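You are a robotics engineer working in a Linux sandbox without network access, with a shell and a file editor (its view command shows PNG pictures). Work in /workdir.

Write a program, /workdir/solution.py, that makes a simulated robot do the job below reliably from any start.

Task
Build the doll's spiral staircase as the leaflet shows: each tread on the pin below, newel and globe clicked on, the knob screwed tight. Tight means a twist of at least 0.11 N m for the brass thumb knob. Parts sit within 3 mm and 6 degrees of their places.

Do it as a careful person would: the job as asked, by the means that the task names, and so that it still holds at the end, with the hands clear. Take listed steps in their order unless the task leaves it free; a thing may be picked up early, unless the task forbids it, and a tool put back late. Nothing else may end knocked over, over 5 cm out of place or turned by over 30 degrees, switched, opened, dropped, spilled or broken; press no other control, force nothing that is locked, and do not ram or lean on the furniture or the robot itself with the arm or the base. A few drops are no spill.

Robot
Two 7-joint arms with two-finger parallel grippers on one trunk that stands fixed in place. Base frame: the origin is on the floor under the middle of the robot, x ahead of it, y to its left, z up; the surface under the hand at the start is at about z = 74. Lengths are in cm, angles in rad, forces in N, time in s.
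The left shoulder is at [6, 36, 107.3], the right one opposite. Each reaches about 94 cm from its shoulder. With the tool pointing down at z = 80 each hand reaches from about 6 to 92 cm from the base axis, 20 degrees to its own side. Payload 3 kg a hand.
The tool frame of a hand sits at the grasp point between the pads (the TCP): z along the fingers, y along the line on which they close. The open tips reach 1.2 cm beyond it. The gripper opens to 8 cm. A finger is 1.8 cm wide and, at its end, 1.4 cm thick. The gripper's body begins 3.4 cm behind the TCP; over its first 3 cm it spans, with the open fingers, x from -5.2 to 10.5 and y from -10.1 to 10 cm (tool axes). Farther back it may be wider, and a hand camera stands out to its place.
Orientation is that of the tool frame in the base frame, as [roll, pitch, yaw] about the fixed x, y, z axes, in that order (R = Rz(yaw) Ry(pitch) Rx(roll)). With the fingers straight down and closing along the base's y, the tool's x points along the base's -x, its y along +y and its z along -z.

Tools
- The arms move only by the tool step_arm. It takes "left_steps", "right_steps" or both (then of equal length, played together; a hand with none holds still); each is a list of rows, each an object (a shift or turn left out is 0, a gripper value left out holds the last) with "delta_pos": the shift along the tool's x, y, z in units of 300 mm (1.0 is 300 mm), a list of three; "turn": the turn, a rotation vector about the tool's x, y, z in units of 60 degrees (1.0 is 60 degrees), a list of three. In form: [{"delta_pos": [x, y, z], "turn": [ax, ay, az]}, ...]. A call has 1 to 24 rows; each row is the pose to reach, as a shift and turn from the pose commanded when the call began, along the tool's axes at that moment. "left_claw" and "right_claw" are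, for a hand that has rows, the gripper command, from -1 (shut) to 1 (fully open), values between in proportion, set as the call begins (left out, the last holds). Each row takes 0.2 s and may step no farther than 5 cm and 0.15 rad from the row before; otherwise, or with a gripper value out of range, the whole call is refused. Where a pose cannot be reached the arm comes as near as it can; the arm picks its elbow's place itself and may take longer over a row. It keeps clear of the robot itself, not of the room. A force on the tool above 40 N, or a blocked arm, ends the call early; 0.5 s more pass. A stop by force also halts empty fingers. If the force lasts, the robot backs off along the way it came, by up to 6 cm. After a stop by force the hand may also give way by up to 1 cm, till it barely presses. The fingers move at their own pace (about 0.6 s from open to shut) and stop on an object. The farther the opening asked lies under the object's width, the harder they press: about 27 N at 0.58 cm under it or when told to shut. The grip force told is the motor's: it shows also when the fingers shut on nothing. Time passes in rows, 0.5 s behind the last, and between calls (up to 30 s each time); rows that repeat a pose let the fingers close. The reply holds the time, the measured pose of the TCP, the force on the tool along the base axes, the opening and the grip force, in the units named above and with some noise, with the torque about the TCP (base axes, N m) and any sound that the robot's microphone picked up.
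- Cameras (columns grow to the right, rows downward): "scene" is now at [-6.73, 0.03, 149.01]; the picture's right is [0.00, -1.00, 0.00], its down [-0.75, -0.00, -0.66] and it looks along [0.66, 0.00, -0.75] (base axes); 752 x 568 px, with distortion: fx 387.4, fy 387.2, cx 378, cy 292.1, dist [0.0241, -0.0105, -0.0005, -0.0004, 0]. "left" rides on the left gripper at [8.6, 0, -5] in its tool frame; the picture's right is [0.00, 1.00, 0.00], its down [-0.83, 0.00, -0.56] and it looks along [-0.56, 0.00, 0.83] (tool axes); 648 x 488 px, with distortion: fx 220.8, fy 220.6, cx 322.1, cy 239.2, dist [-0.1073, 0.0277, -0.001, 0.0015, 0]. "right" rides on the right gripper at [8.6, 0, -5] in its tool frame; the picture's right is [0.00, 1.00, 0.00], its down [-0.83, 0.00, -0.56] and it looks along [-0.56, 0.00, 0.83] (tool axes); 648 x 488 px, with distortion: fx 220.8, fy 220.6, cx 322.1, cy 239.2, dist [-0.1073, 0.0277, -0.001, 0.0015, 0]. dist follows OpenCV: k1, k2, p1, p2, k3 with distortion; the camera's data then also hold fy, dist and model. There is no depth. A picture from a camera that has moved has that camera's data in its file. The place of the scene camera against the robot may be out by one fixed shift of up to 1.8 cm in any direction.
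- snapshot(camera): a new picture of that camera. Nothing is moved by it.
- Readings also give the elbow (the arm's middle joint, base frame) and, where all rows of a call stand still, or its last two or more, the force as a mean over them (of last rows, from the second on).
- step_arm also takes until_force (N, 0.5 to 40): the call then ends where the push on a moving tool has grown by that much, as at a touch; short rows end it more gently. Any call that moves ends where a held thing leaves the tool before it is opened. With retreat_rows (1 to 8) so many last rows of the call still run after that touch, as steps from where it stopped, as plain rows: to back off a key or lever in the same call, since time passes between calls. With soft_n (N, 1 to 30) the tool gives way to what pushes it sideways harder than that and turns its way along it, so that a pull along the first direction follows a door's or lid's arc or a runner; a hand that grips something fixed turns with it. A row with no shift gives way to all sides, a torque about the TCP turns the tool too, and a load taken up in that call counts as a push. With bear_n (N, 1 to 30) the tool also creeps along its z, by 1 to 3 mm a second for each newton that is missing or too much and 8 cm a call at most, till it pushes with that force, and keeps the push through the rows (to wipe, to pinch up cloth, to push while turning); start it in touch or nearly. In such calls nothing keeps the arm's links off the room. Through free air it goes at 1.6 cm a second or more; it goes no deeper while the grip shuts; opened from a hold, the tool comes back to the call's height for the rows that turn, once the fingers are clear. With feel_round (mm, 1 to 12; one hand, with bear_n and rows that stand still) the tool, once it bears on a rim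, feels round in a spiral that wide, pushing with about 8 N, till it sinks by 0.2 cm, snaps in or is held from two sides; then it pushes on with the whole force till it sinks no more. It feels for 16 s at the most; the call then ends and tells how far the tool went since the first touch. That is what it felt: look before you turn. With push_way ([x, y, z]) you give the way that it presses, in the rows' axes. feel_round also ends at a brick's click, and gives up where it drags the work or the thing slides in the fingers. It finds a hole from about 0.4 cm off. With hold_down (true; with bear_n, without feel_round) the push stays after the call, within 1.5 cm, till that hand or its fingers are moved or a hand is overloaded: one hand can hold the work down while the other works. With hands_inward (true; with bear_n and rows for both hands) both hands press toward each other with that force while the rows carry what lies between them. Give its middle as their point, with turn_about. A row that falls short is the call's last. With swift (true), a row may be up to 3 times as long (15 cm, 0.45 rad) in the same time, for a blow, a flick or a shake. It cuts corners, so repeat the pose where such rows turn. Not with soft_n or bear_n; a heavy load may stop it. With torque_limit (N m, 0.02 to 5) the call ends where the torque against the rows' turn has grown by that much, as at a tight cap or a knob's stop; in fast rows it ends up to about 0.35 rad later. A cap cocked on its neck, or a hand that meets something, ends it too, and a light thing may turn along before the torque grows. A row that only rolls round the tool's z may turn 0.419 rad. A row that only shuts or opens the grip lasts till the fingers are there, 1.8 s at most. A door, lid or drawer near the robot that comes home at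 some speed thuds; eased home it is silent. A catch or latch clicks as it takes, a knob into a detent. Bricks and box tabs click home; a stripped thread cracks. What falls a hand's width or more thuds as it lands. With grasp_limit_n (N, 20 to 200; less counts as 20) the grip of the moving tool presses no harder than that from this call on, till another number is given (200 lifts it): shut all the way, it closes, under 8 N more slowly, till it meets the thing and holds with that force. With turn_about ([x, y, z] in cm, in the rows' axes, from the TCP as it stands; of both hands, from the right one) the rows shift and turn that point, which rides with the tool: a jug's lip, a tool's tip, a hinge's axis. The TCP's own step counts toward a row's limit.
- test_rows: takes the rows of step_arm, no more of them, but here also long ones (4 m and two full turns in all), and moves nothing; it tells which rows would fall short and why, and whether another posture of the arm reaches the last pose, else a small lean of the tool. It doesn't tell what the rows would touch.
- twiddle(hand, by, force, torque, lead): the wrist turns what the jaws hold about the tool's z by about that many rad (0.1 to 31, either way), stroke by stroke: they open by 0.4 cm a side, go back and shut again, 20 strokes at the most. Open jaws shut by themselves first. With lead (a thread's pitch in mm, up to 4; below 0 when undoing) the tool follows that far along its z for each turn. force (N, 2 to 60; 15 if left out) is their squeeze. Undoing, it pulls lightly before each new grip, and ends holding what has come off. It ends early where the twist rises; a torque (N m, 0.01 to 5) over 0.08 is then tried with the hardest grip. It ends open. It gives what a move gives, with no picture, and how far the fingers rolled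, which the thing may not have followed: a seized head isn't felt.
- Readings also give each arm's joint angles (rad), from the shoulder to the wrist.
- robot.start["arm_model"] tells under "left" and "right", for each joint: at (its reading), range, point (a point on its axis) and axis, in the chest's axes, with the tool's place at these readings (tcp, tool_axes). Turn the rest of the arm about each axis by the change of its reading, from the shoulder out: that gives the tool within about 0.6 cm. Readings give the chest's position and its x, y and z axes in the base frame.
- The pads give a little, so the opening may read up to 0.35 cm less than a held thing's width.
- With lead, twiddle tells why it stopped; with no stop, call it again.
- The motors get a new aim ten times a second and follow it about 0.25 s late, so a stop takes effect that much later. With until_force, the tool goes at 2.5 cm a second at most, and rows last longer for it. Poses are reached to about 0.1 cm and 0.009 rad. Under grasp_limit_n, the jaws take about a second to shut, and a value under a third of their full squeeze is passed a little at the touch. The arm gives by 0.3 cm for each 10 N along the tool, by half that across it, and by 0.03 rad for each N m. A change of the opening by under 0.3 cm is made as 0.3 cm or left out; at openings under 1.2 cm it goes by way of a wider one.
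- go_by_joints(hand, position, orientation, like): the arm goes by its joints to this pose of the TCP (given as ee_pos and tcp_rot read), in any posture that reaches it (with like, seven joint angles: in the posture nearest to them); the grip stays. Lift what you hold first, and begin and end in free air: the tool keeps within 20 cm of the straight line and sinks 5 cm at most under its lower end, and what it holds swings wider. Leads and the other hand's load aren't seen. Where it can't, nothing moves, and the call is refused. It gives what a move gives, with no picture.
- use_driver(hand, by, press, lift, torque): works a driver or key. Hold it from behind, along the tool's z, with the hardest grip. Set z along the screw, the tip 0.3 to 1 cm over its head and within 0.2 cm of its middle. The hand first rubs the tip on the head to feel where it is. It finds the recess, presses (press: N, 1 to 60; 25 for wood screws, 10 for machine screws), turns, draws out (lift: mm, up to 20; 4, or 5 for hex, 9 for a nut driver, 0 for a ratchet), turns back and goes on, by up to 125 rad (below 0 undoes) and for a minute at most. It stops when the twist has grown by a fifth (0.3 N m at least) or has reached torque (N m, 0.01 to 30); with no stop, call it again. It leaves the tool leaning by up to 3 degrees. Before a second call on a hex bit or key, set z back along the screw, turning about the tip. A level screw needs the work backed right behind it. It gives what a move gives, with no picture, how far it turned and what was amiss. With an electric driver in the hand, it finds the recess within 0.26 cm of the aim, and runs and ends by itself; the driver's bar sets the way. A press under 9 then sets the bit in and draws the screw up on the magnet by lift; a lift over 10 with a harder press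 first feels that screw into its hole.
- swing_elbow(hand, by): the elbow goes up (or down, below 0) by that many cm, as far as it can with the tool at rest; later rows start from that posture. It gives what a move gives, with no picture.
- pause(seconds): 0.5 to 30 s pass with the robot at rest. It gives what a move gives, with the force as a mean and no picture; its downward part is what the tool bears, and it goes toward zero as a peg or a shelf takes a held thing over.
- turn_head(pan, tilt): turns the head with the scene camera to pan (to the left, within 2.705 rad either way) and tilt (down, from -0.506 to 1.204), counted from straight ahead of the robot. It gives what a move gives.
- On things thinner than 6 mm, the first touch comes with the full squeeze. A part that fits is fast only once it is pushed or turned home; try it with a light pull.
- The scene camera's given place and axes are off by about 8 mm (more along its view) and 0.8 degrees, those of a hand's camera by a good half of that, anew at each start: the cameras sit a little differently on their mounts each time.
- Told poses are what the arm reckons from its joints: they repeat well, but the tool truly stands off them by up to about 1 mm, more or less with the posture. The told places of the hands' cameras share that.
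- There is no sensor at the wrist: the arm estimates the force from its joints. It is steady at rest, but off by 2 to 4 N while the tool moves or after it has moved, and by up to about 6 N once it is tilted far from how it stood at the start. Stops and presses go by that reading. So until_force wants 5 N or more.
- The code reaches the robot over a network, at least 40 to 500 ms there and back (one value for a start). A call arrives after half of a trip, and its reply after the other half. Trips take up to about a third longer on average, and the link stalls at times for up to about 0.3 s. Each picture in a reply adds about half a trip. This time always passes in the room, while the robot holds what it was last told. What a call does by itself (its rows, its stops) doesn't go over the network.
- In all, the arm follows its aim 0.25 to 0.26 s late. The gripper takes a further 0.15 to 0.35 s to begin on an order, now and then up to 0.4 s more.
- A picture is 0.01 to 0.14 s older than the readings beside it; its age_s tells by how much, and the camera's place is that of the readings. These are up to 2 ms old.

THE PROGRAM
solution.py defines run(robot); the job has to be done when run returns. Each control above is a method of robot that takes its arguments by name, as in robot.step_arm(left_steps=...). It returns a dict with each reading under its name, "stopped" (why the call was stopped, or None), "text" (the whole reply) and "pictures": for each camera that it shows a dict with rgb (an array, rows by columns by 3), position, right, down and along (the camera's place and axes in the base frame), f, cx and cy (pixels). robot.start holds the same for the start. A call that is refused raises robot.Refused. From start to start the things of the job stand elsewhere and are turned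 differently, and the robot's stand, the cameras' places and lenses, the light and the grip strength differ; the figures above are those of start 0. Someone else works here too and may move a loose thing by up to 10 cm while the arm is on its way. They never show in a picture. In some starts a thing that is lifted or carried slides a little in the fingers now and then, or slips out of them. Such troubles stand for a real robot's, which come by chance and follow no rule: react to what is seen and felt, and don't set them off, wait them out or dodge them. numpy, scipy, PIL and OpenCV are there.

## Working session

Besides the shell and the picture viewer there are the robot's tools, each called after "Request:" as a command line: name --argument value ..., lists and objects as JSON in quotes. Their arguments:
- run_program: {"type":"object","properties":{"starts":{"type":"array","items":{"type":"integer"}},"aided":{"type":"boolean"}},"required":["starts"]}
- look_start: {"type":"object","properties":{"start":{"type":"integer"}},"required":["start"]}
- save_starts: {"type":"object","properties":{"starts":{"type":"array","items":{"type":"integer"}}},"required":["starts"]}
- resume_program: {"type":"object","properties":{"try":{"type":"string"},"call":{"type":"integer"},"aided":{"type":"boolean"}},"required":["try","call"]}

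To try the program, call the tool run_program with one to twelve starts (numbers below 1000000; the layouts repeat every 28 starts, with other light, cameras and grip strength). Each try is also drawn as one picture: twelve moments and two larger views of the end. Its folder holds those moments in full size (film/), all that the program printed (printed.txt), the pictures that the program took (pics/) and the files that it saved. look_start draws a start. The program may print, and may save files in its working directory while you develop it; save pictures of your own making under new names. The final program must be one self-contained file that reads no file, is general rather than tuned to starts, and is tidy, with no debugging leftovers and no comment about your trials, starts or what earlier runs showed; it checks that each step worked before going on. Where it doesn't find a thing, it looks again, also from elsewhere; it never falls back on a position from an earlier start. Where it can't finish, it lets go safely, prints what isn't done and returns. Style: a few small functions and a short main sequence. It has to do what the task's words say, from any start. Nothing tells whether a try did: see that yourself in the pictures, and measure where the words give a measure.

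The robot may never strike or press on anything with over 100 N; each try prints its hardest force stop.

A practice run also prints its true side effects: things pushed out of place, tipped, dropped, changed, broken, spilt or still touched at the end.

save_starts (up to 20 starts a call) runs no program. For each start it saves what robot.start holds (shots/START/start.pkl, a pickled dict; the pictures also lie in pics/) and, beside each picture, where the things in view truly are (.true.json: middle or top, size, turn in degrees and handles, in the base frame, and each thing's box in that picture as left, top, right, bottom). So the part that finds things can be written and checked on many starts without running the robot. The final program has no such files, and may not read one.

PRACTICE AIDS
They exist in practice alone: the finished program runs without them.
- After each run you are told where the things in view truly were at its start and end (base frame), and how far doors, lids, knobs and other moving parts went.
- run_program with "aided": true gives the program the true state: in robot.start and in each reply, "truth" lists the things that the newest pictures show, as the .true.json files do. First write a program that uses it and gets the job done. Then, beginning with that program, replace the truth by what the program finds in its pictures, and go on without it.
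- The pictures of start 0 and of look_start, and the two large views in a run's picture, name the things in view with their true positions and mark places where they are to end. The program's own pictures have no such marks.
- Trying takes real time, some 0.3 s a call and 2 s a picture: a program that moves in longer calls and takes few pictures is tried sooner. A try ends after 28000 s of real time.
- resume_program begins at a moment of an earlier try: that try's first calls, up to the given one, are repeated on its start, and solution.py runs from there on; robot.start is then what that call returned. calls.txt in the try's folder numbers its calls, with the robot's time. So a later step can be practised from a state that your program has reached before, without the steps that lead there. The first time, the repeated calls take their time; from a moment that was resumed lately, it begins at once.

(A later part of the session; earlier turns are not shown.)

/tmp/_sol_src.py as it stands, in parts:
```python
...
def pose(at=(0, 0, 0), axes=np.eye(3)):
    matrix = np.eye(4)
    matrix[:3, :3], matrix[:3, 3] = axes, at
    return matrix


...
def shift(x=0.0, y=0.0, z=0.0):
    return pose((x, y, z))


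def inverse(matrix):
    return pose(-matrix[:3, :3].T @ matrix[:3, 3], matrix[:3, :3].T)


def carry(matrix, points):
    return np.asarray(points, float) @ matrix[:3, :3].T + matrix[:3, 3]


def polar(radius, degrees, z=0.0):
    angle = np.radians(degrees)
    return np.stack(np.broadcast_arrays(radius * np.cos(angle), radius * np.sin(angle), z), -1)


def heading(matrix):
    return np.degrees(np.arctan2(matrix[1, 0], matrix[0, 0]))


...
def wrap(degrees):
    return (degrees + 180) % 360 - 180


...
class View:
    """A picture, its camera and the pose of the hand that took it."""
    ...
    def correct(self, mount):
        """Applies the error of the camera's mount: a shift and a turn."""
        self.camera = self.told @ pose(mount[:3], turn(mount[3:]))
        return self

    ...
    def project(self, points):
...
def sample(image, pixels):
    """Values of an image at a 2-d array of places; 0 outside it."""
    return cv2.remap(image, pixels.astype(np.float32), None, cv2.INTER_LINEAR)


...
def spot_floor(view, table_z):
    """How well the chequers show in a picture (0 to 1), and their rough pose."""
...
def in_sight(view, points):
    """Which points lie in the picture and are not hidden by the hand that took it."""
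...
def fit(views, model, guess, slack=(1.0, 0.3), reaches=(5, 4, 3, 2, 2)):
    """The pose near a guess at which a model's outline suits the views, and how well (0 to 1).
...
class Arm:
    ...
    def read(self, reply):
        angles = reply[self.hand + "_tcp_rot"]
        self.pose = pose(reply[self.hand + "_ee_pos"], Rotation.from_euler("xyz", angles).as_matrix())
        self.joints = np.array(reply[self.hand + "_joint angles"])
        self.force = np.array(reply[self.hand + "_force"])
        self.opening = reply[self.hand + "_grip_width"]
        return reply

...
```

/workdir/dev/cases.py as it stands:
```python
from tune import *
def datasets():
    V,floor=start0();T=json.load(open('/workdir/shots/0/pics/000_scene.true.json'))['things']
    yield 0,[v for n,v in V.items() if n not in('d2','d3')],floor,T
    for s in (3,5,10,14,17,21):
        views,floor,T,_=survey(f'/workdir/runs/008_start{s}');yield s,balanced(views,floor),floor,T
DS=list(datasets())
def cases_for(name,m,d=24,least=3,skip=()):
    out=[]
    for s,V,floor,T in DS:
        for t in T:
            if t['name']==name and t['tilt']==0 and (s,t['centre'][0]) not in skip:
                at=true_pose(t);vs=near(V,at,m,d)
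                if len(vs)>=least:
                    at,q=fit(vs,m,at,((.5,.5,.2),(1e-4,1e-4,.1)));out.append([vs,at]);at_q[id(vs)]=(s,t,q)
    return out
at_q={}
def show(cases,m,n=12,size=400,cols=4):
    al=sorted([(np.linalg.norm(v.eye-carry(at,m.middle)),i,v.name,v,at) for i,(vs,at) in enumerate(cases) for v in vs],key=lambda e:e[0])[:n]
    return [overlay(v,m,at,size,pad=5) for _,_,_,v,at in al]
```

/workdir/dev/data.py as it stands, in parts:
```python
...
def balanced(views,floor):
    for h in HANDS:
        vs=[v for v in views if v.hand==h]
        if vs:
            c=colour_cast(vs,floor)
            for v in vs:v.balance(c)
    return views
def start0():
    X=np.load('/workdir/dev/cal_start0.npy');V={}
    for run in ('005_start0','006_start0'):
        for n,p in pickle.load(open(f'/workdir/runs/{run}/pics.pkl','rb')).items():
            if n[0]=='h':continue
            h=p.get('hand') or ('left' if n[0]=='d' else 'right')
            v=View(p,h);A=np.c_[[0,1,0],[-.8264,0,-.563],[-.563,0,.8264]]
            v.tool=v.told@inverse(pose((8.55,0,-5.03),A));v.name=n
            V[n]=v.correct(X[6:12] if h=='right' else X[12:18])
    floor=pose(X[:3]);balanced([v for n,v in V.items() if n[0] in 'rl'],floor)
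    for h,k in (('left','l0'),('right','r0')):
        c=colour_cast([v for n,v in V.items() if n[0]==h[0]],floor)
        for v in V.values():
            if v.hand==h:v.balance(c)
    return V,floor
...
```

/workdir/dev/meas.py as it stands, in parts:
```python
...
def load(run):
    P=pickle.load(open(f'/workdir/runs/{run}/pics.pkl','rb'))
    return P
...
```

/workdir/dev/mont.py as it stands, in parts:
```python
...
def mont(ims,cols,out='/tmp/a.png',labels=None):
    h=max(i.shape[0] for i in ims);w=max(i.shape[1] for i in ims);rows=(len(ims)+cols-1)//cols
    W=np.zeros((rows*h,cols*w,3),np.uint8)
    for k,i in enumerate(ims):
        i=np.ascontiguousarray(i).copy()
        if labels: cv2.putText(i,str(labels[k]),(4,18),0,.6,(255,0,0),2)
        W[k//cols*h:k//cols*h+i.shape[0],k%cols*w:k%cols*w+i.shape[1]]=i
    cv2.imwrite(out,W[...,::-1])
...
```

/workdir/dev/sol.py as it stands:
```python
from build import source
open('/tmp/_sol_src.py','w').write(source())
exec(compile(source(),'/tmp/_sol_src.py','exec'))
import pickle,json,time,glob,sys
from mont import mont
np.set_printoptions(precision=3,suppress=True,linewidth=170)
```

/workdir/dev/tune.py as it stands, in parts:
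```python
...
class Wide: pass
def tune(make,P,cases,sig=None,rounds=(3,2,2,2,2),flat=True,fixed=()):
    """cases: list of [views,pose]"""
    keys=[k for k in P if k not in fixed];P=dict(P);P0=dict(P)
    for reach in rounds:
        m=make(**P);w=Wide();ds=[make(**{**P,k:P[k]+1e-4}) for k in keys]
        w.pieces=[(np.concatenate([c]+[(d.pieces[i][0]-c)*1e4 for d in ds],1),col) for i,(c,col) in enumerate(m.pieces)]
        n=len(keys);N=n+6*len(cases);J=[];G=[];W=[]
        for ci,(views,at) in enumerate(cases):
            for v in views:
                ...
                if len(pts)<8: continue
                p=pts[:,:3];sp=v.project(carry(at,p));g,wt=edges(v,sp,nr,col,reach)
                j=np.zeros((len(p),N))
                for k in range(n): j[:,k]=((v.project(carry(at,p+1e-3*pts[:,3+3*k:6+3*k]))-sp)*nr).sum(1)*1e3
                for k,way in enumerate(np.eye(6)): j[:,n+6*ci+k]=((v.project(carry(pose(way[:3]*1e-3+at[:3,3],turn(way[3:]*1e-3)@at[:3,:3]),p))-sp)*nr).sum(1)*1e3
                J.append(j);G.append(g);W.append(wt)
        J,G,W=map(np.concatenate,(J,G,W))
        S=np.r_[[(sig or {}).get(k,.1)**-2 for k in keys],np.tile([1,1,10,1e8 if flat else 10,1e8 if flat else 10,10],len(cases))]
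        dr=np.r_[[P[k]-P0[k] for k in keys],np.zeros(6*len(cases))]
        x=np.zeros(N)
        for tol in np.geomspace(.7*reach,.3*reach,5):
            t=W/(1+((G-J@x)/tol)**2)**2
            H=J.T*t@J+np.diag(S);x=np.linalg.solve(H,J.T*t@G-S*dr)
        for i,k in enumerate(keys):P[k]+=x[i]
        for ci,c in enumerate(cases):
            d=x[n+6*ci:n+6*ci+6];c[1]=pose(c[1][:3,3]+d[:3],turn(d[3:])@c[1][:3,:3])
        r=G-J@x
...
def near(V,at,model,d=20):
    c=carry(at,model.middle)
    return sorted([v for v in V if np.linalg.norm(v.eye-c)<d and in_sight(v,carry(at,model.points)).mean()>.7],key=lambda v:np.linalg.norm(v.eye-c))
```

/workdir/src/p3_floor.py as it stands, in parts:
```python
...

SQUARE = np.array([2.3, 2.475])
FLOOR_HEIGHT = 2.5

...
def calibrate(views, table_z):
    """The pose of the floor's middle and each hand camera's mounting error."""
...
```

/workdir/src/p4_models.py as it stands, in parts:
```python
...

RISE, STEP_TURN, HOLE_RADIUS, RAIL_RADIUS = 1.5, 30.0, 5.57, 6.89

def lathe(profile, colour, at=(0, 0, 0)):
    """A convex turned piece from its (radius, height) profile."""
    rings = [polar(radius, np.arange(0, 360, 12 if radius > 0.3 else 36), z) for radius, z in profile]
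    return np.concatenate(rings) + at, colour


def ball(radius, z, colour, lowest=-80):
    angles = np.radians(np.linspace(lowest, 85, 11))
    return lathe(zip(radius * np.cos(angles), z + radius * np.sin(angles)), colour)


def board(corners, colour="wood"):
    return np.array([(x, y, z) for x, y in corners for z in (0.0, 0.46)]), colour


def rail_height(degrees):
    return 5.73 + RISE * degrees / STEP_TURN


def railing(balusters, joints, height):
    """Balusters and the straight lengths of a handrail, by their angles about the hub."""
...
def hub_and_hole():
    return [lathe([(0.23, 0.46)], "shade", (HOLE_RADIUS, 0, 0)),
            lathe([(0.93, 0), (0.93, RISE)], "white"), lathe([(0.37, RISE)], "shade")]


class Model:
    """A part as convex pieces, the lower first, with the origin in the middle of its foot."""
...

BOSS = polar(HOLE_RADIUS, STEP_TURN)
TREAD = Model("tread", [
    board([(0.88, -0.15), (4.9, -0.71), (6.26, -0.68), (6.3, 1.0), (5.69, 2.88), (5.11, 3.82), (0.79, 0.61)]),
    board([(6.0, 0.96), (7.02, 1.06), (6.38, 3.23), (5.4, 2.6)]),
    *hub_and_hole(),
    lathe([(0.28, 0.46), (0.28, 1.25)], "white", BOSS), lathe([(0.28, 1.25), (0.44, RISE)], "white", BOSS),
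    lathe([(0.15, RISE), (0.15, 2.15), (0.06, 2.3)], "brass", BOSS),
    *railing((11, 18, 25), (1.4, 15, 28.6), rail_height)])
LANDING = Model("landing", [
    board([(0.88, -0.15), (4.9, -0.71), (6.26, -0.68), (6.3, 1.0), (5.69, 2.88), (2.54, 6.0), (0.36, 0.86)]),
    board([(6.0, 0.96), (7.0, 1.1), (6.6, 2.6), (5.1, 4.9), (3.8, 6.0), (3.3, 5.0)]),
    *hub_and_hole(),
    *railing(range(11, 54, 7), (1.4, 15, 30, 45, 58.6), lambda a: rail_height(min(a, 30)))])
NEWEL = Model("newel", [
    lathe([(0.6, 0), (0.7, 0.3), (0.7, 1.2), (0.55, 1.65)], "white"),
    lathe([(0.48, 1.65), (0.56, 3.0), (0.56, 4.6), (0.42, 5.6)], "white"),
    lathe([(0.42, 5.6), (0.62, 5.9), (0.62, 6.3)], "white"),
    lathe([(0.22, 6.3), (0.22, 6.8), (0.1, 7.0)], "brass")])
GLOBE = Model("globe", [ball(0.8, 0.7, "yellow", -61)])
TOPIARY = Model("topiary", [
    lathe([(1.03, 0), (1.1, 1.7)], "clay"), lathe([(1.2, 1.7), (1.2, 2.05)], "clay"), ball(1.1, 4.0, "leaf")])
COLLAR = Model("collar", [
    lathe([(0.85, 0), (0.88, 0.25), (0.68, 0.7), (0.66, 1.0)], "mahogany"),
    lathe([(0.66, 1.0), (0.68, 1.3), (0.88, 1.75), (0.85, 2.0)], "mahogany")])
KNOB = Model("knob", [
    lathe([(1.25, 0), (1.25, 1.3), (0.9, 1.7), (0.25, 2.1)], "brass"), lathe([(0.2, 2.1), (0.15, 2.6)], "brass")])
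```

```bash
cd /workdir && sed -i 's/SQUARE = np.array(\[2.3, 2.475\])/SQUARE = np.array([2.3125, 2.5])/; s/FLOOR_HEIGHT = 2.5/FLOOR_HEIGHT = 2.4/' src/p3_floor.py && rm runs/008_*/cal.pkl && python - <<'E'
s=open('/workdir/dev/data.py').read()
s=s.replace("    floor=pose(X[:3]);balanced(","""    cache='/workdir/dev/cal_s0.pkl'
    if not os.path.exists(cache): pickle.dump(calibrate(list(V.values()),74),open(cache,'wb'))
    floor,m=pickle.load(open(cache,'rb'))
    for v in V.values(): v.correct(m[v.hand])
    balanced(""")
open('/workdir/dev/data.py','w').write(s)
s=open('/workdir/src/p4_models.py').read()
s=s.replace('ball(0.8, 0.7, "yellow", -61)','ball(0.92, 0.85, "yellow", -66)')
open('/workdir/src/p4_models.py','w').write(s)
E
cat > /tmp/t5.py <<'E'
import sys;sys.path.insert(0,'/workdir/dev')
from treadpar import *
for s,V,floor,T in DS: print(s,floor[:3,3],heading(floor))
P=pickle.load(open('/tmp/P2.pkl','rb'))
m=make(**P);cases=cases_for('stair tread',m,26,3,skip=[(0,49.1)])
sig={k:2 for k in 'boss_a b1 b2 b3 j1 j2 j3'.split()};sig['slope']=.01
P=tune(make,P,cases,sig)
for vs,at in cases: s,t,q=at_q[id(vs)];print(s,len(vs),round(q,2),at[:3,3],round(wrap(heading(at)-t['yaw']),1),carry(inverse(at),t['centre']))
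def prof(name,pieces,d=26,cases=None):
    P={f'{"rz"[k]}{i}{j}':p[k] for i,(pr,c) in enumerate(pieces) for j,p in enumerate(pr) for k in (0,1)}
    def make(**P): return Model(name,[ (lathe([(P[f'r{i}{j}'],P[f'z{i}{j}']) for j in range(len(pr))],c) if c not in('leaf','yellow') else ball(P[f'r{i}0'],P[f'z{i}0'],c,-66)) for i,(pr,c) in enumerate(pieces)])
    cases=cases or cases_for(name,make(**P),d,2)
    P=tune(make,P,cases,{k:.06 for k in P},fixed=['z00'])
    print(name,[c[1][2,3].round(2) for c in cases]);return show(cases,make(**P),6,320)
ims=prof('newel post',[([(0.6, 0), (0.7, 0.33), (0.7, 1.2), (0.55, 1.65)],'white'),([(0.48, 1.65), (0.56, 3.0), (0.56, 4.6), (0.42, 5.6)],'white'),([(0.42, 5.6), (0.62, 5.9), (0.62, 6.3)],'white'),([(0.22, 6.3), (0.22, 6.8), (0.1, 7.0)],'brass')])
ims+=prof('wooden collar',[([(0.88, 0), (0.88, 0.25), (0.68, 0.7), (0.66, 1.0)],'mahogany'),([(0.66, 1.0), (0.68, 1.3), (0.88, 1.75), (0.88, 2.0)],'mahogany'),([(.37,2.)],'shade')])
ims+=prof('tiny bay topiary',[([(1.03, 0), (1.1, 1.7)],'clay'),([(1.2, 1.7), (1.2, 2.05)],'clay'),([(1.15,3.9)],'leaf')])
ims+=prof('brass thumb knob',[([(1.25, 0), (1.25, 1.3), (0.9, 1.7), (0.25, 2.1)],'brass'),([(0.2, 2.1), (0.15, 2.6)],'brass')])
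V=DS[0][1];at=shift(44.2,27.7,74.9);vs=near(V,at,GLOBE,25);at,q=fit(vs,GLOBE,at,(.5,1e-4))
ims+=prof('globe',[([(.92,.85)],'yellow')],cases=[[vs,at]])
mont(ims,6)
E
python /tmp/t5.py
```

```text
0 [65.573  1.93  76.383] 0.017821517705344396
3 [55.408  7.033 76.353] -0.049020377293530565
5 [70.453 -2.901 76.405] -0.040649624502837815
10 [60.369  2.049 76.427] 0.03591287486089223
14 [75.398 -2.959 76.434] 0.00687777651761263
17 [75.396 -8.013 76.335] 0.003100522711057515
21 [75.403 -8.017 76.361] 0.008055549082708932
rms 0.3014396642295001 q 0.47770999118954155 32093
th=0.456±0.008  hub_r=0.927±0.002  hub_h=1.551±0.007  bore=0.359±0.003  hole_r=0.225±0.006  hole_at=5.595±0.008  ax=0.879±0.054  ay=-0.135±0.011  bx=4.904±0.065  by=-0.708±0.011  cx=6.294±0.013  cy=-0.681±0.015  dx=6.322±0.012  dy=0.991±0.094  ex=5.746±0.049  ey=2.898±0.076  fx=5.119±0.017  fy=3.839±0.014  gx=0.870±0.025  gy=0.669±0.020  l1x=7.066±0.025  l1y=1.084±0.016  l2x=6.383±0.022  l2y=3.273±0.026  boss_a=29.934±0.089  boss_R=5.603±0.005  boss_r=0.295±0.010  cap_r=0.441±0.005  cap_z=1.308±0.056  pin_r=0.154±0.006  pin_z=2.376±0.030  b1=10.934±0.080  b2=17.978±0.080  b3=25.028±0.079  bR=6.941±0.004  br=0.176±0.002  j1=1.305±0.097  j2=14.917±0.174  j3=28.612±0.095  rR=6.938±0.003  rw=0.149±0.002  rh=0.169±0.004  h0=6.482±0.007  slope=0.054±0.000
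0 12 0.42 [45.173 17.524 74.998] 0.7 [3.032 1.486 3.702]
0 3 0.45 [ 60.247 -31.281  74.96 ] 0.2 [3.144 1.369 3.74 ]
0 10 0.45 [ 46.624 -29.814  74.974] 0.4 [3.034 1.537 3.726]
0 6 0.48 [58.713 24.225 74.958] -0.0 [3.085 1.332 3.742]
0 8 0.5 [ 55.731 -11.871  75.01 ] -0.1 [3.061 1.328 3.689]
0 4 0.52 [66.356 15.826 75.013] 0.3 [3.013 1.592 3.687]
0 5 0.46 [ 69.836 -17.931  74.992] -0.0 [2.973 1.593 3.708]
3 4 0.41 [34.76  21.088 75.072] 0.6 [3.19  1.544 3.628]
3 3 0.59 [46.284 20.426 75.137] -0.4 [3.132 1.328 3.563]
10 3 0.51 [45.394 19.682 75.125] -0.5 [3.035 1.586 3.575]
10 3 0.43 [ 37.978 -11.165  75.143] 0.4 [3.15  1.43  3.557]
14 3 0.45 [ 61.48  -13.435  75.203] 0.5 [3.039 1.524 3.496]
17 3 0.54 [68.956  4.706 75.015] -0.1 [3.144 1.452 3.685]
17 3 0.58 [ 67.943 -20.161  75.047] -0.3 [3.183 1.484 3.653]
21 3 0.31 [54.745 10.231 75.191] -0.2 [3.08  1.513 3.509]
rms 0.2741468491240608 q 0.6323889255937162 4597
r00=0.698±0.007  r01=0.708±0.010  z01=0.329±0.060  r02=0.728±0.007  z02=1.276±0.043  r03=0.559±0.039  z03=1.648±0.053  r10=0.491±0.023  z10=1.649±0.060  r11=0.624±0.007  z11=2.986±0.057  r12=0.618±0.007  z12=4.620±0.049  r13=0.414±0.030  z13=5.577±0.045  r20=0.415±0.048  z20=5.604±0.052  r21=0.658±0.009  z21=5.897±0.043  r22=0.681±0.005  z22=6.320±0.022  r30=0.212±0.009  z30=6.314±0.025  r31=0.227±0.009  z31=6.789±0.037  r32=0.134±0.030  z32=6.989±0.031
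newel post [np.float64(74.9), np.float64(74.97), np.float64(75.04), np.float64(75.05), np.float64(75.06), np.float64(74.94), np.float64(75.03)]
rms 0.29361637194010465 q 0.5243395683035867 1718
r00=0.850±0.012  r01=0.880±0.013  z01=0.233±0.054  r02=0.680±0.060  z02=0.700±0.060  r03=0.626±0.041  z03=0.989±0.058  r10=0.647±0.036  z10=1.002±0.058  r11=0.680±0.060  z11=1.300±0.060  r12=0.841±0.030  z12=1.760±0.059  r13=0.888±0.007  z13=1.988±0.027  r20=0.379±0.007  z20=1.996±0.026
wooden collar [np.float64(74.93), np.float64(74.96), np.float64(74.96), np.float64(75.12), np.float64(75.03)]
rms 0.2987958823634271 q 0.4311391695016572 2598
r00=0.969±0.020  r01=1.187±0.010  z01=1.703±0.049  r10=1.196±0.011  z10=1.686±0.050  r11=1.142±0.033  z11=2.005±0.052  r20=1.179±0.004  z20=3.961±0.035
tiny bay topiary [np.float64(74.96), np.float64(75.12), np.float64(75.19), np.float64(74.96), np.float64(75.14)]
rms 0.2801123555135749 q 0.4865059586164747 637
r00=1.091±0.021  r01=1.226±0.008  z01=1.295±0.045  r02=0.883±0.056  z02=1.677±0.053  r03=0.242±0.058  z03=2.088±0.055  r10=0.197±0.058  z10=2.100±0.060  r11=0.146±0.058  z11=2.599±0.059
brass thumb knob [np.float64(75.06), np.float64(75.03), np.float64(74.16)]
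rms 0.34689285454163454 q 0.3404312670652149 291
r00=0.863±0.011
globe [np.float64(74.97)]
```

View /tmp/a.png

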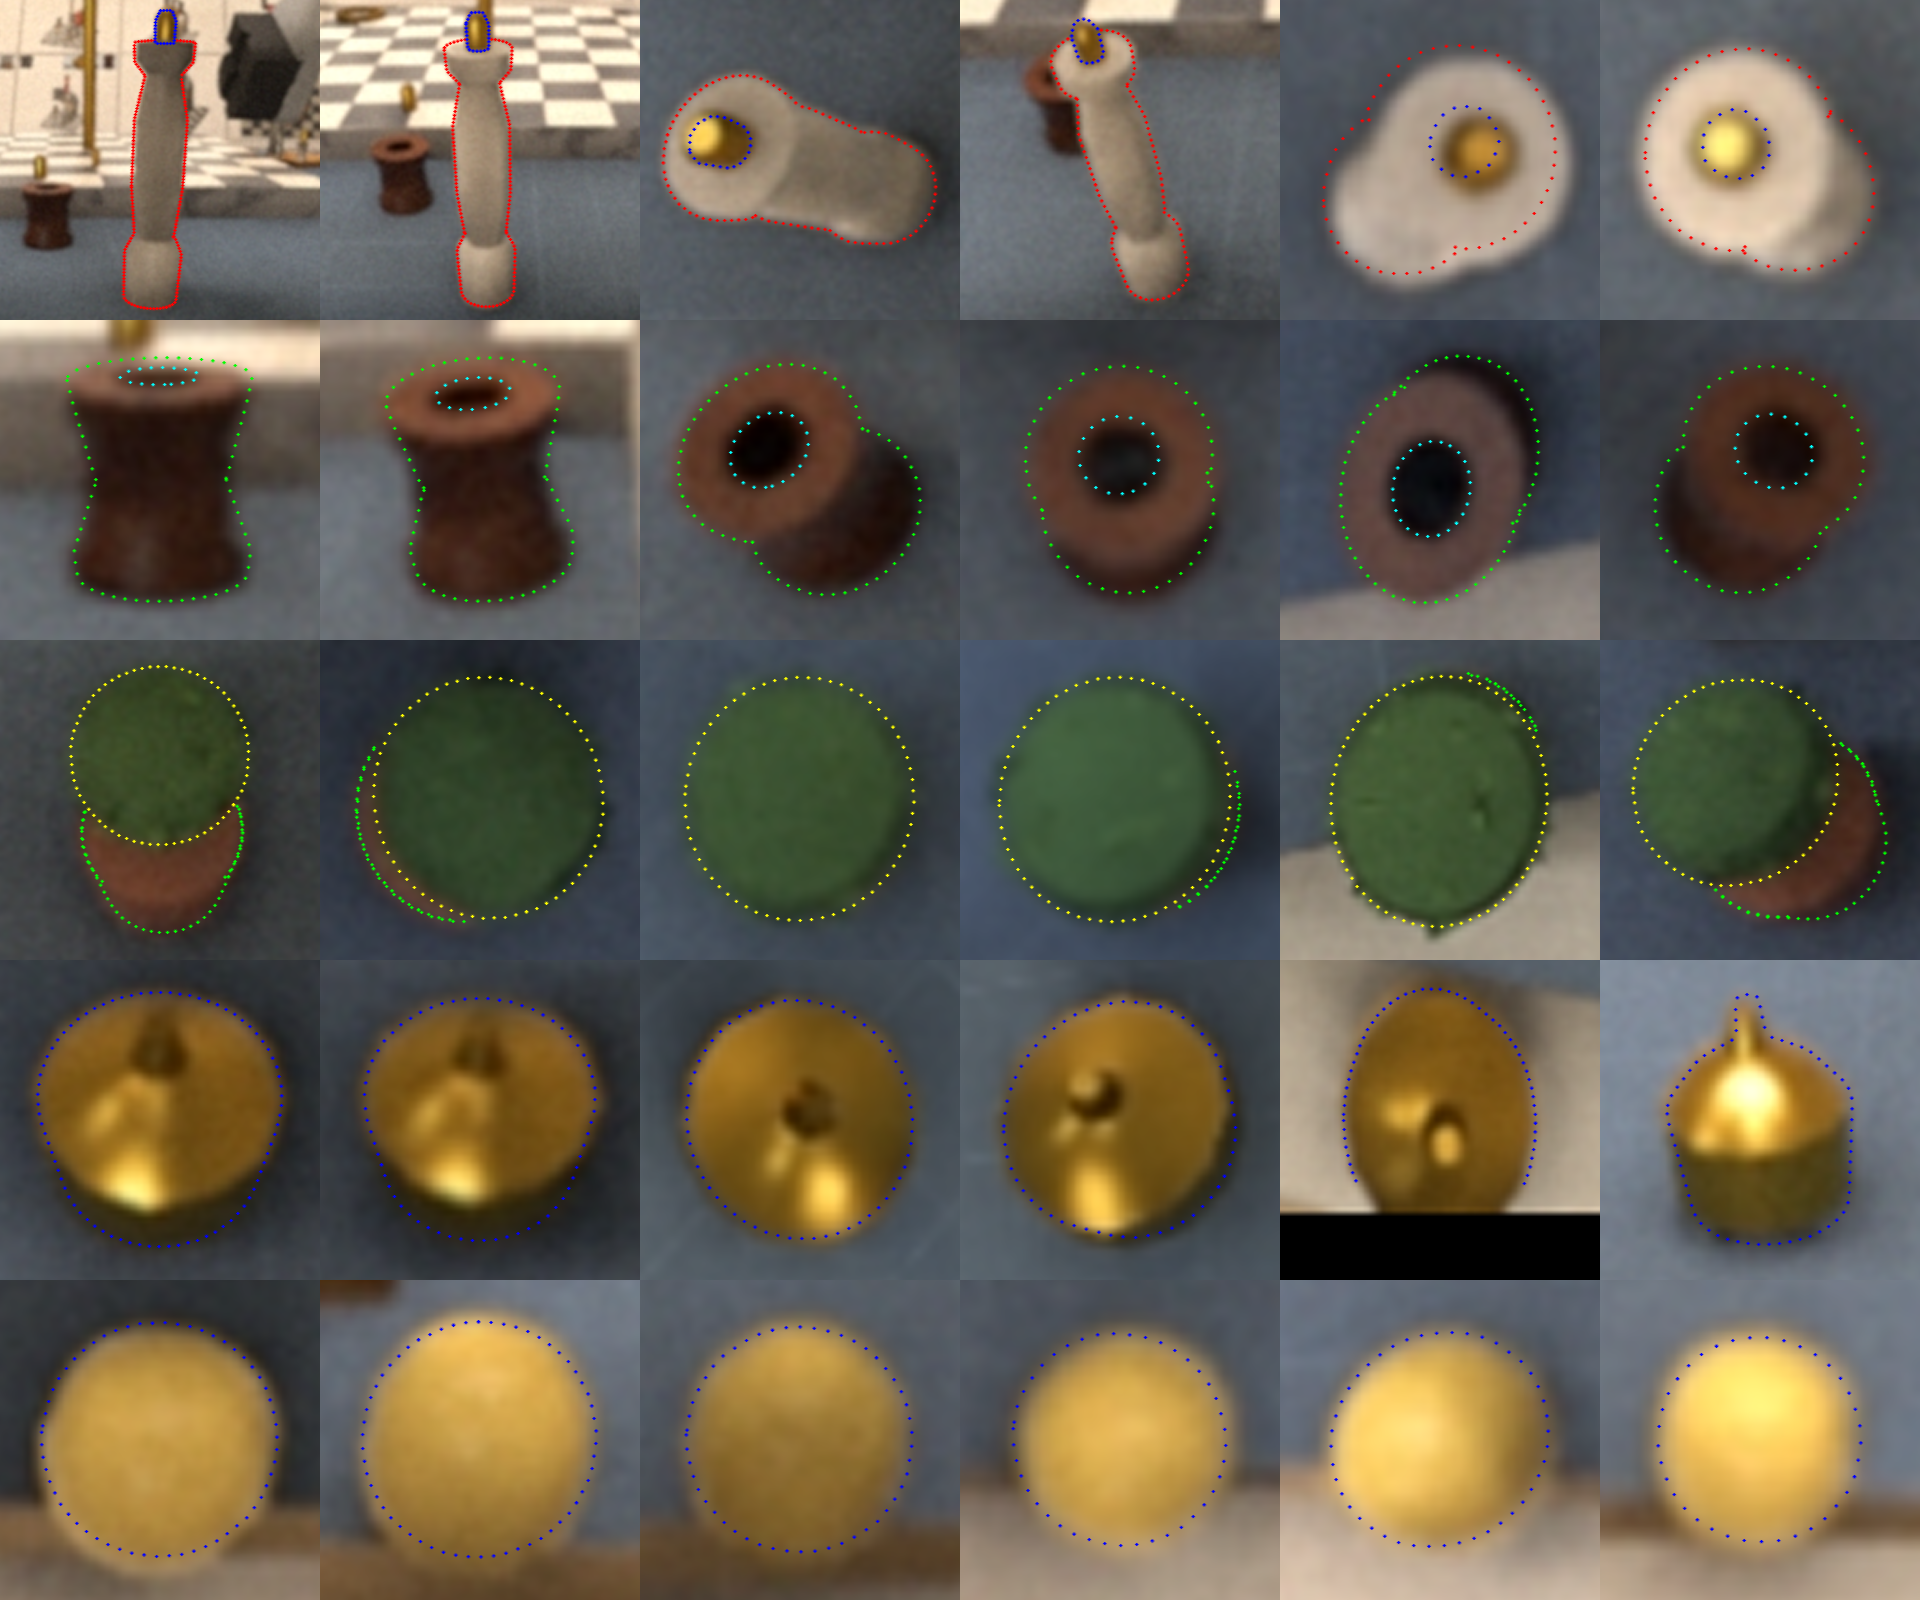

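```bash
cd /workdir && python - <<'E'
s=open('src/p4_models.py').read()
s=s.replace("1.5, 30.0, 5.57, 6.89","1.5, 30.0, 5.6, 6.94").replace("5.73 + RISE","5.75 + RISE")
a=s.index('BOSS = ');b=s.rindex('\n\n\n') if s.endswith('\n\n\n') else len(s)
s=s[:a]+'''BOSS = polar(HOLE_RADIUS, STEP_TURN)
TREAD = Model("tread", [
    board([(0.88, -0.14), (4.9, -0.71), (6.3, -0.68), (6.32, 1.0), (5.75, 2.9), (5.12, 3.84), (0.74, 0.57)]),
    board([(6.0, 0.96), (7.07, 1.08), (6.39, 3.27), (5.4, 2.6)]),
    *hub_and_hole(),
    lathe([(0.29, 0.46), (0.29, 1.25)], "white", BOSS), lathe([(0.29, 1.25), (0.44, RISE)], "white", BOSS),
    lathe([(0.15, RISE), (0.15, 2.2), (0.06, 2.35)], "brass", BOSS),
    *railing((11, 18, 25), (1.3, 15, 28.7), rail_height)])
LANDING = Model("landing", [
    board([(0.88, -0.14), (4.9, -0.71), (6.3, -0.68), (6.32, 1.0), (5.75, 2.9), (2.55, 6.03), (0.36, 0.86)]),
    board([(6.0, 0.96), (7.07, 1.08), (6.65, 2.6), (5.15, 4.95), (3.82, 6.04), (3.3, 5.0)]),
    *hub_and_hole(),
    *railing(range(11, 54, 7), (1.3, 15, 30, 45, 58.7), lambda a: rail_height(min(a, 30)))])
NEWEL = Model("newel", [
    lathe([(0.7, 0), (0.72, 1.25), (0.55, 1.65)], "white"),
    lathe([(0.49, 1.65), (0.61, 3.0), (0.61, 4.6), (0.42, 5.6)], "white"),
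    lathe([(0.42, 5.6), (0.66, 5.9), (0.68, 6.3)], "white"),
    lathe([(0.22, 6.3), (0.22, 6.8), (0.13, 7.0)], "brass")])
GLOBE = Model("globe", [ball(0.87, 0.9, "yellow", -66)])
TOPIARY = Model("topiary", [
    lathe([(0.97, 0), (1.19, 1.7), (1.17, 2.0)], "clay"), ball(1.18, 3.96, "leaf")])
COLLAR = Model("collar", [
    lathe([(0.86, 0), (0.88, 0.25), (0.64, 1.0)], "mahogany"),
    lathe([(0.64, 1.0), (0.88, 1.85), (0.88, 2.0)], "mahogany"), lathe([(0.38, 2.0)], "shade")])
KNOB = Model("knob", [
    lathe([(1.15, 0), (1.23, 1.3), (0.88, 1.68), (0.24, 2.1)], "brass"), lathe([(0.2, 2.1), (0.15, 2.6)], "brass")])


'''
open('src/p4_models.py','w').write(s)
E
cat > /tmp/t6.py <<'E'
import sys;sys.path.insert(0,'/workdir/dev')
from cases import *
import tune as TT
def one(name,make,P,d,n=6,size=320):
    m=make(**P);cases=[]
    for s,V,floor,T in DS:
        vs=near(V,floor,m,d)
        if vs: cases.append([vs,floor.copy()])
    keep=[c[1].copy() for c in cases]
    P=tune(make,P,cases,{k:.1 for k in P},rounds=(4,3,2,2,2),still=True)
    return show(cases,make(**P),n,size)
pin=lambda x,y,r,h:Model('pin',[lathe([(r,0),(r,h-.15),(r*.4,h)],'brass',(x,y,0))])
ims=one('pin',pin,dict(x=-4.9,y=0,r=.15,h=.8),26)
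ims+=one('pin',pin,dict(x=-7.7,y=2.5,r=.22,h=.9),26)
ims+=one('ring',lambda x,y,r,h:Model('ring',[lathe([(r,0),(r,h)],'brass',(x,y,0))]),dict(x=6.9,y=7.6,r=1.5,h=.4),28)
ims+=one('tip',lambda x,y,r,h,r2,h2:Model('tip',[lathe([(r,17),(r,h2)],'brass',(x,y,0)),lathe([(r2,h2),(r2,h)],'brass',(x,y,0))]),dict(x=.7,y=0,r=.35,h=22.3,r2=.28,h2=21.3),28)
ims+=one('rod',lambda x,y,r:Model('tip',[lathe([(r,0),(r,5)],'brass',(x,y,0))]),dict(x=.7,y=0,r=.35),25)
mont(ims,6)
E
sed -i 's/fixed=()):/fixed=(),still=False):/; s/        dr=np.r_/        if still:S[n:]=1e9\n        dr=np.r_/' dev/tune.py; python /tmp/t6.py
```

```text
rms 0.28007177541975514 q 0.23684851190219347 297
x=-4.829±0.024  y=0.017±0.022  r=0.157±0.017  h=0.795±0.065
rms 0.2888693411996398 q 0.4940794202897753 507
x=-7.733±0.012  y=2.601±0.012  r=0.241±0.010  h=0.925±0.040
rms 0.2784103768624657 q 0.5156980275707838 603
x=7.016±0.012  y=7.789±0.014  r=1.476±0.011  h=0.370±0.044
rms 0.28574092203427337 q 0.5738010508313336 2230
x=0.804±0.005  y=0.010±0.004  r=0.351±0.003  h=22.227±0.018  r2=0.263±0.007  h2=21.279±0.030
rms 0.29418486689083445 q 0.612506192541106 638
x=0.778±0.008  y=-0.012±0.012  r=0.335±0.007
```

View /tmp/a.png

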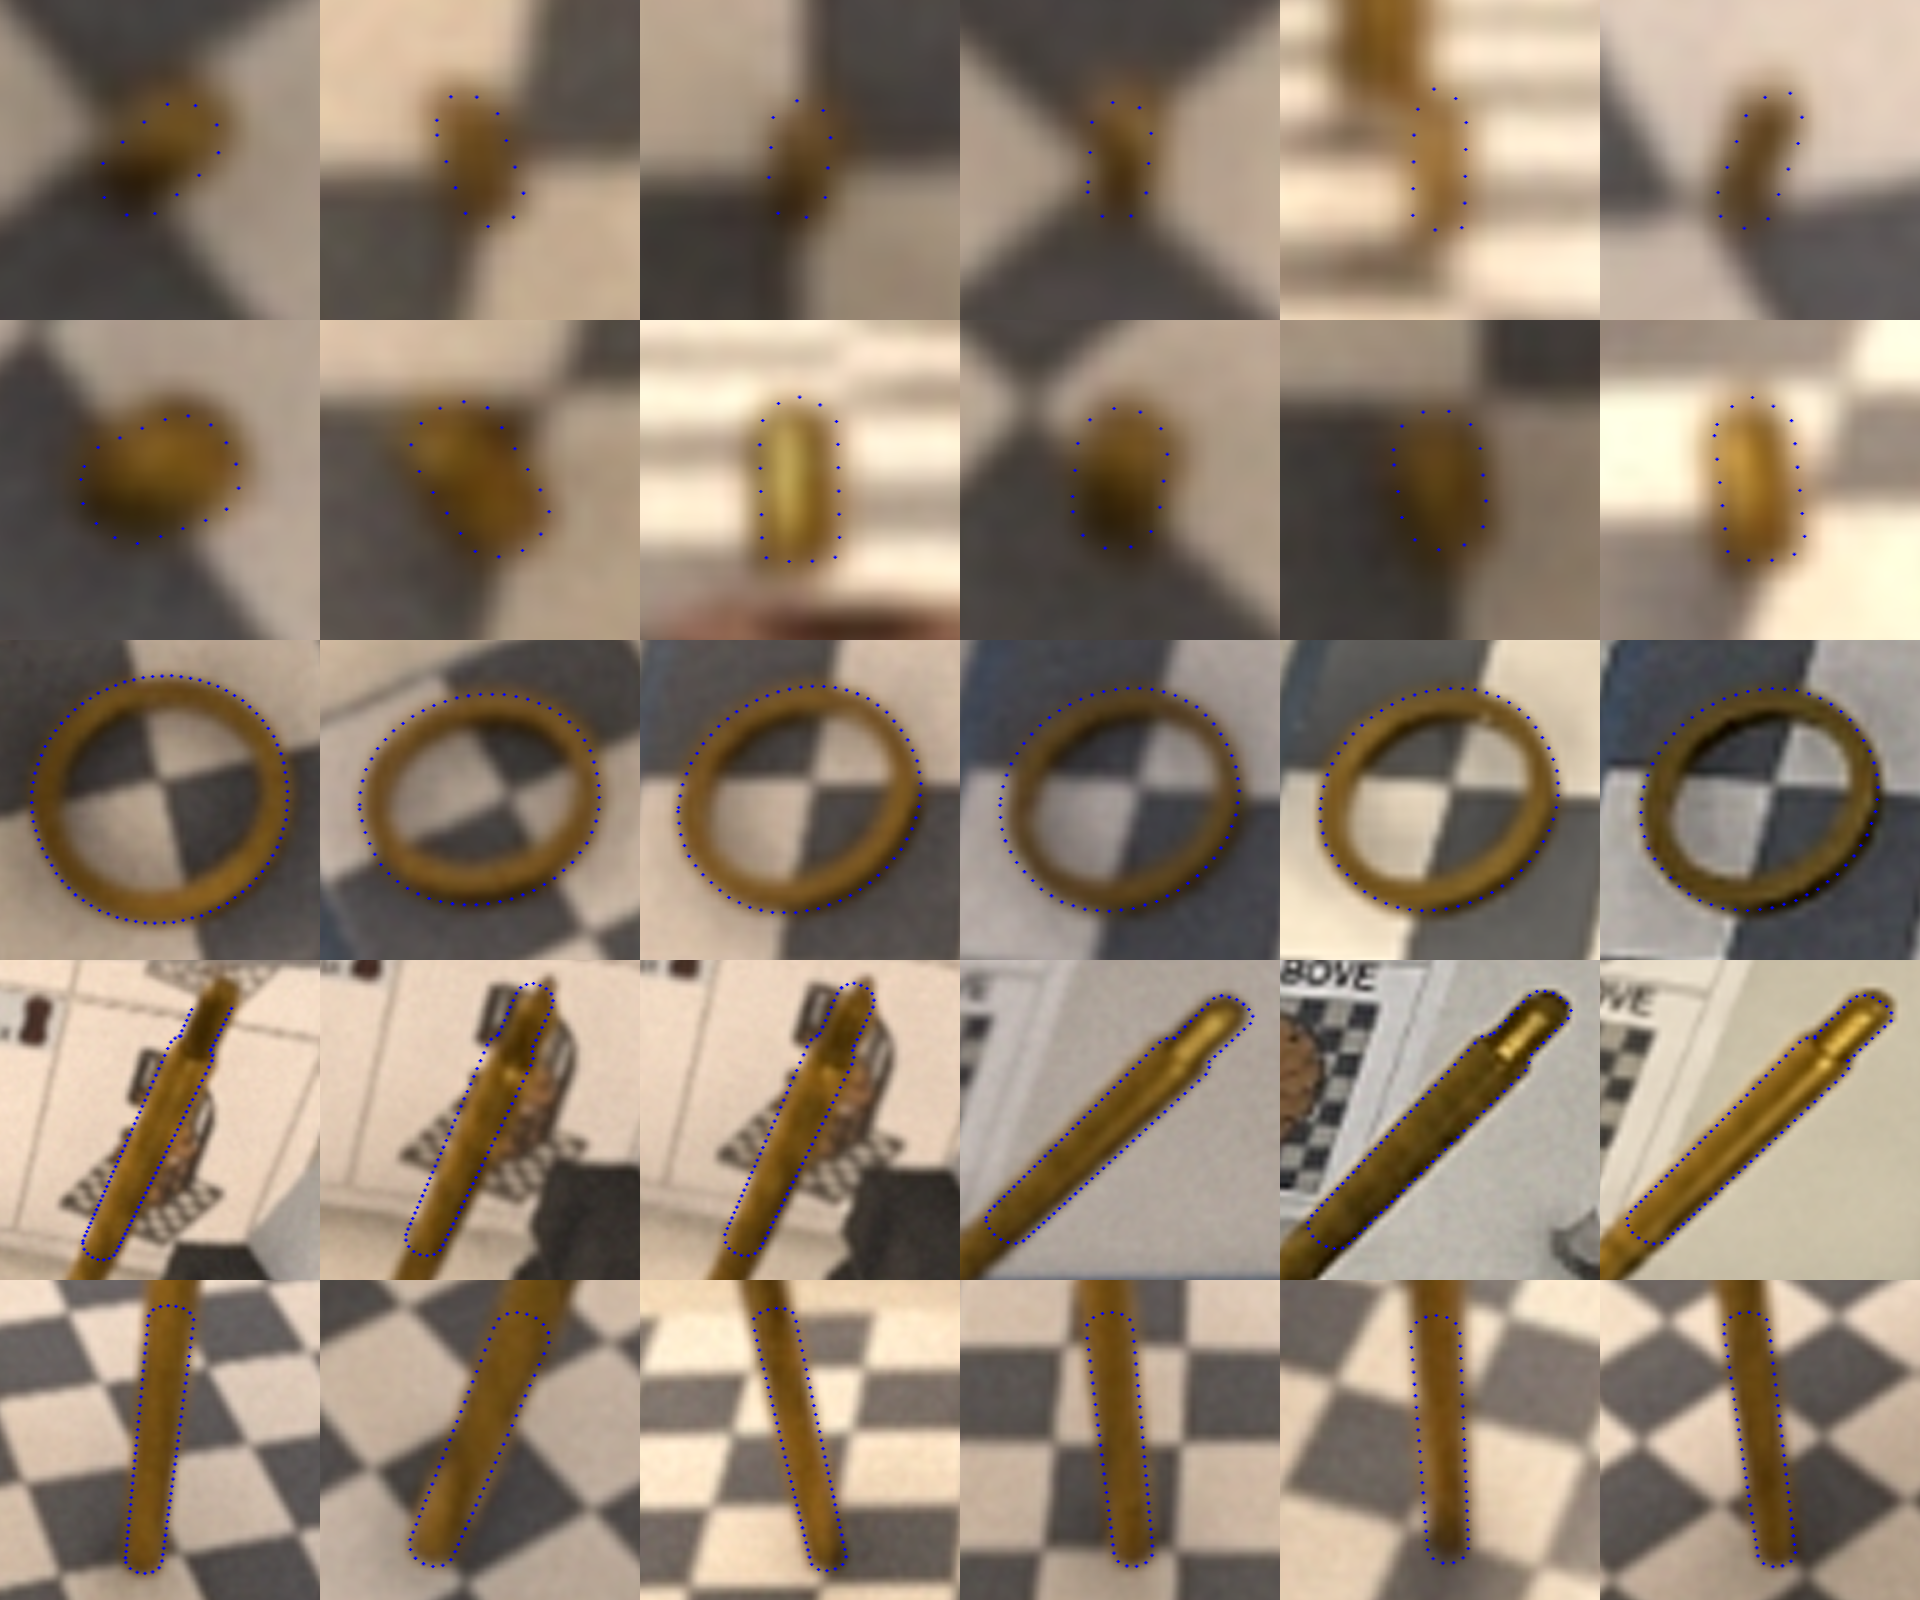

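```bash
cd /workdir && cat > /tmp/t7.py <<'E'
import sys;sys.path.insert(0,'/workdir/dev')
from data import *
ims=[];
for s in (0,3,5,10,14,17,21,26):
    st=pickle.load(open(f'/workdir/shots/{s}/start.pkl','rb'));v=View(st['pictures']['scene'])
    T=json.load(open(f'/workdir/shots/{s}/pics/000_scene.true.json'))['things']
    n=[t for t in T if t['name']=='newel post'];c=np.array(n[0]['centre'])+[16.6,.6,0] if n else spot_floor(v,74)[1][:3,3];c[2]=0
    im=np.uint8(v.rgb).copy()
    def L(a,b,col): cv2.polylines(im,[np.int32(v.project(c+np.linspace(a,b,20)))],False,col,1)
    for y in (-70,-80,-90): L((-40,y,0),(60,y,0),(255,0,0))
    for y in (-60,-65): L((-30,y,74),(60,y,74),(0,200,0))
    for x in (-25,40,50): L((x,-60,74),(x,60,74),(0,200,0))
    for y in (-20,20): L((14,y,74),(26,y,100),(0,0,255))
    L((14,-20,74),(14,20,74),(0,0,255));L((26,-20,100),(26,20,100),(0,0,255))
    ims.append(im[:470,130:]);print(s,c)
mont(ims[:6],3,labels=(0,3,5,10,14,17))
E
python /tmp/t7.py
```

```text
0 [65.4  2.   0. ]
3 [55.4  7.   0. ]
5 [70.4 -3.   0. ]
10 [60.4  2.   0. ]
14 [75.4 -3.   0. ]
17 [75.4 -8.   0. ]
21 [75.4 -8.   0. ]
26 [65.4  2.   0. ]
```

View /tmp/a.png

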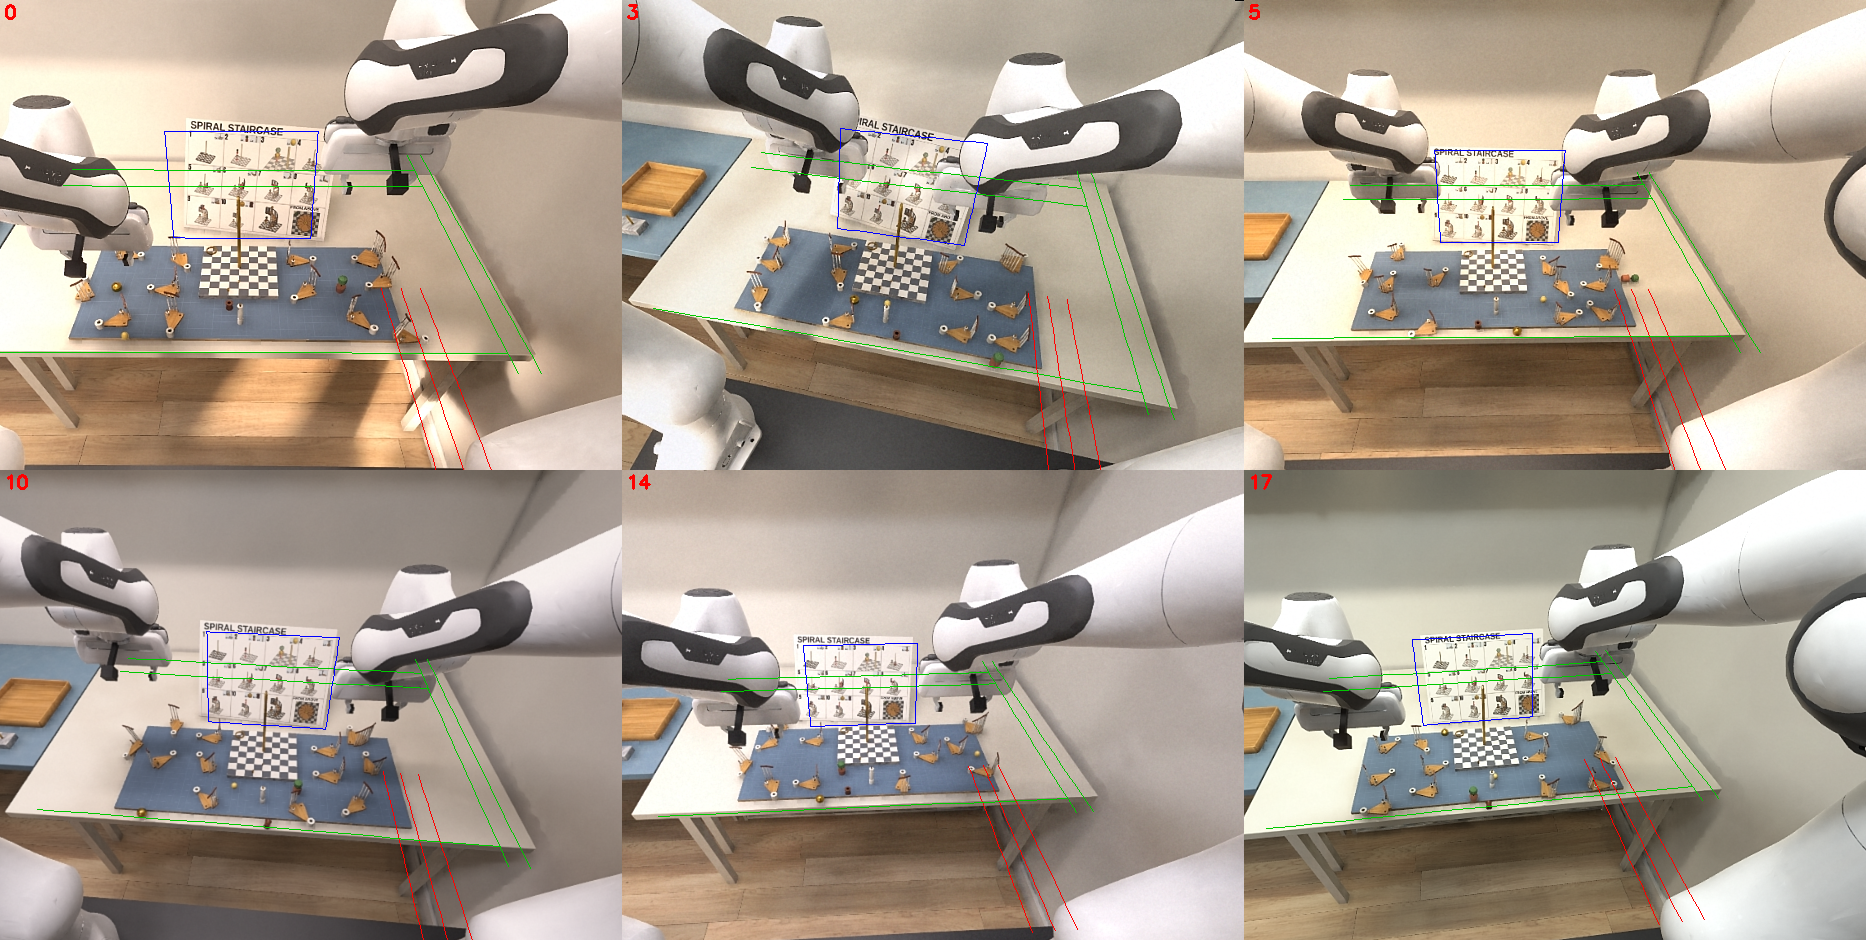

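```bash
cd /workdir && cat > /tmp/t8.py <<'E'
import sys;sys.path.insert(0,'/workdir/dev')
from cases import *
ims=[]
for s,V,floor,T in DS[1:]:
    F=floor@shift(z=-1.5);half=(32,52);st=.12
    acc=[]
    for v in V:
        if v.name!='s':continue
        x,y=np.meshgrid(*(np.arange(-h,h+st/2,st) for h in half),indexing='ij');P=carry(F,np.stack([x,y,0*x],-1))
        im=sample(v.smooth,v.project(P));im[~in_sight(v,P)]=np.nan;acc.append(im)
    im=np.nan_to_num(np.nanmedian(acc,0))
    blue=(im[...,2]>im[...,0]*1.15)
    r=np.where(blue.sum(1)>200)[0];c=np.where(blue.sum(0)>80)[0];print(s,r[[0,-1]]*st-32,c[[0,-1]]*st-52)
    ims.append(np.uint8(np.clip(im,0,255))[::-1,::-1])
mont(ims[:4],2)
E
python /tmp/t8.py 2>/dev/null
```

```text
3 [-21.2   10.12] [-38.8   38.84]
5 [-21.2   10.12] [-38.68  38.84]
10 [-21.2   10.12] [-38.8   38.84]
14 [-21.2   10.12] [-38.68  38.72]
17 [-21.2   10.12] [-38.8   38.72]
21 [-21.2  10. ] [-38.56  38.72]
```

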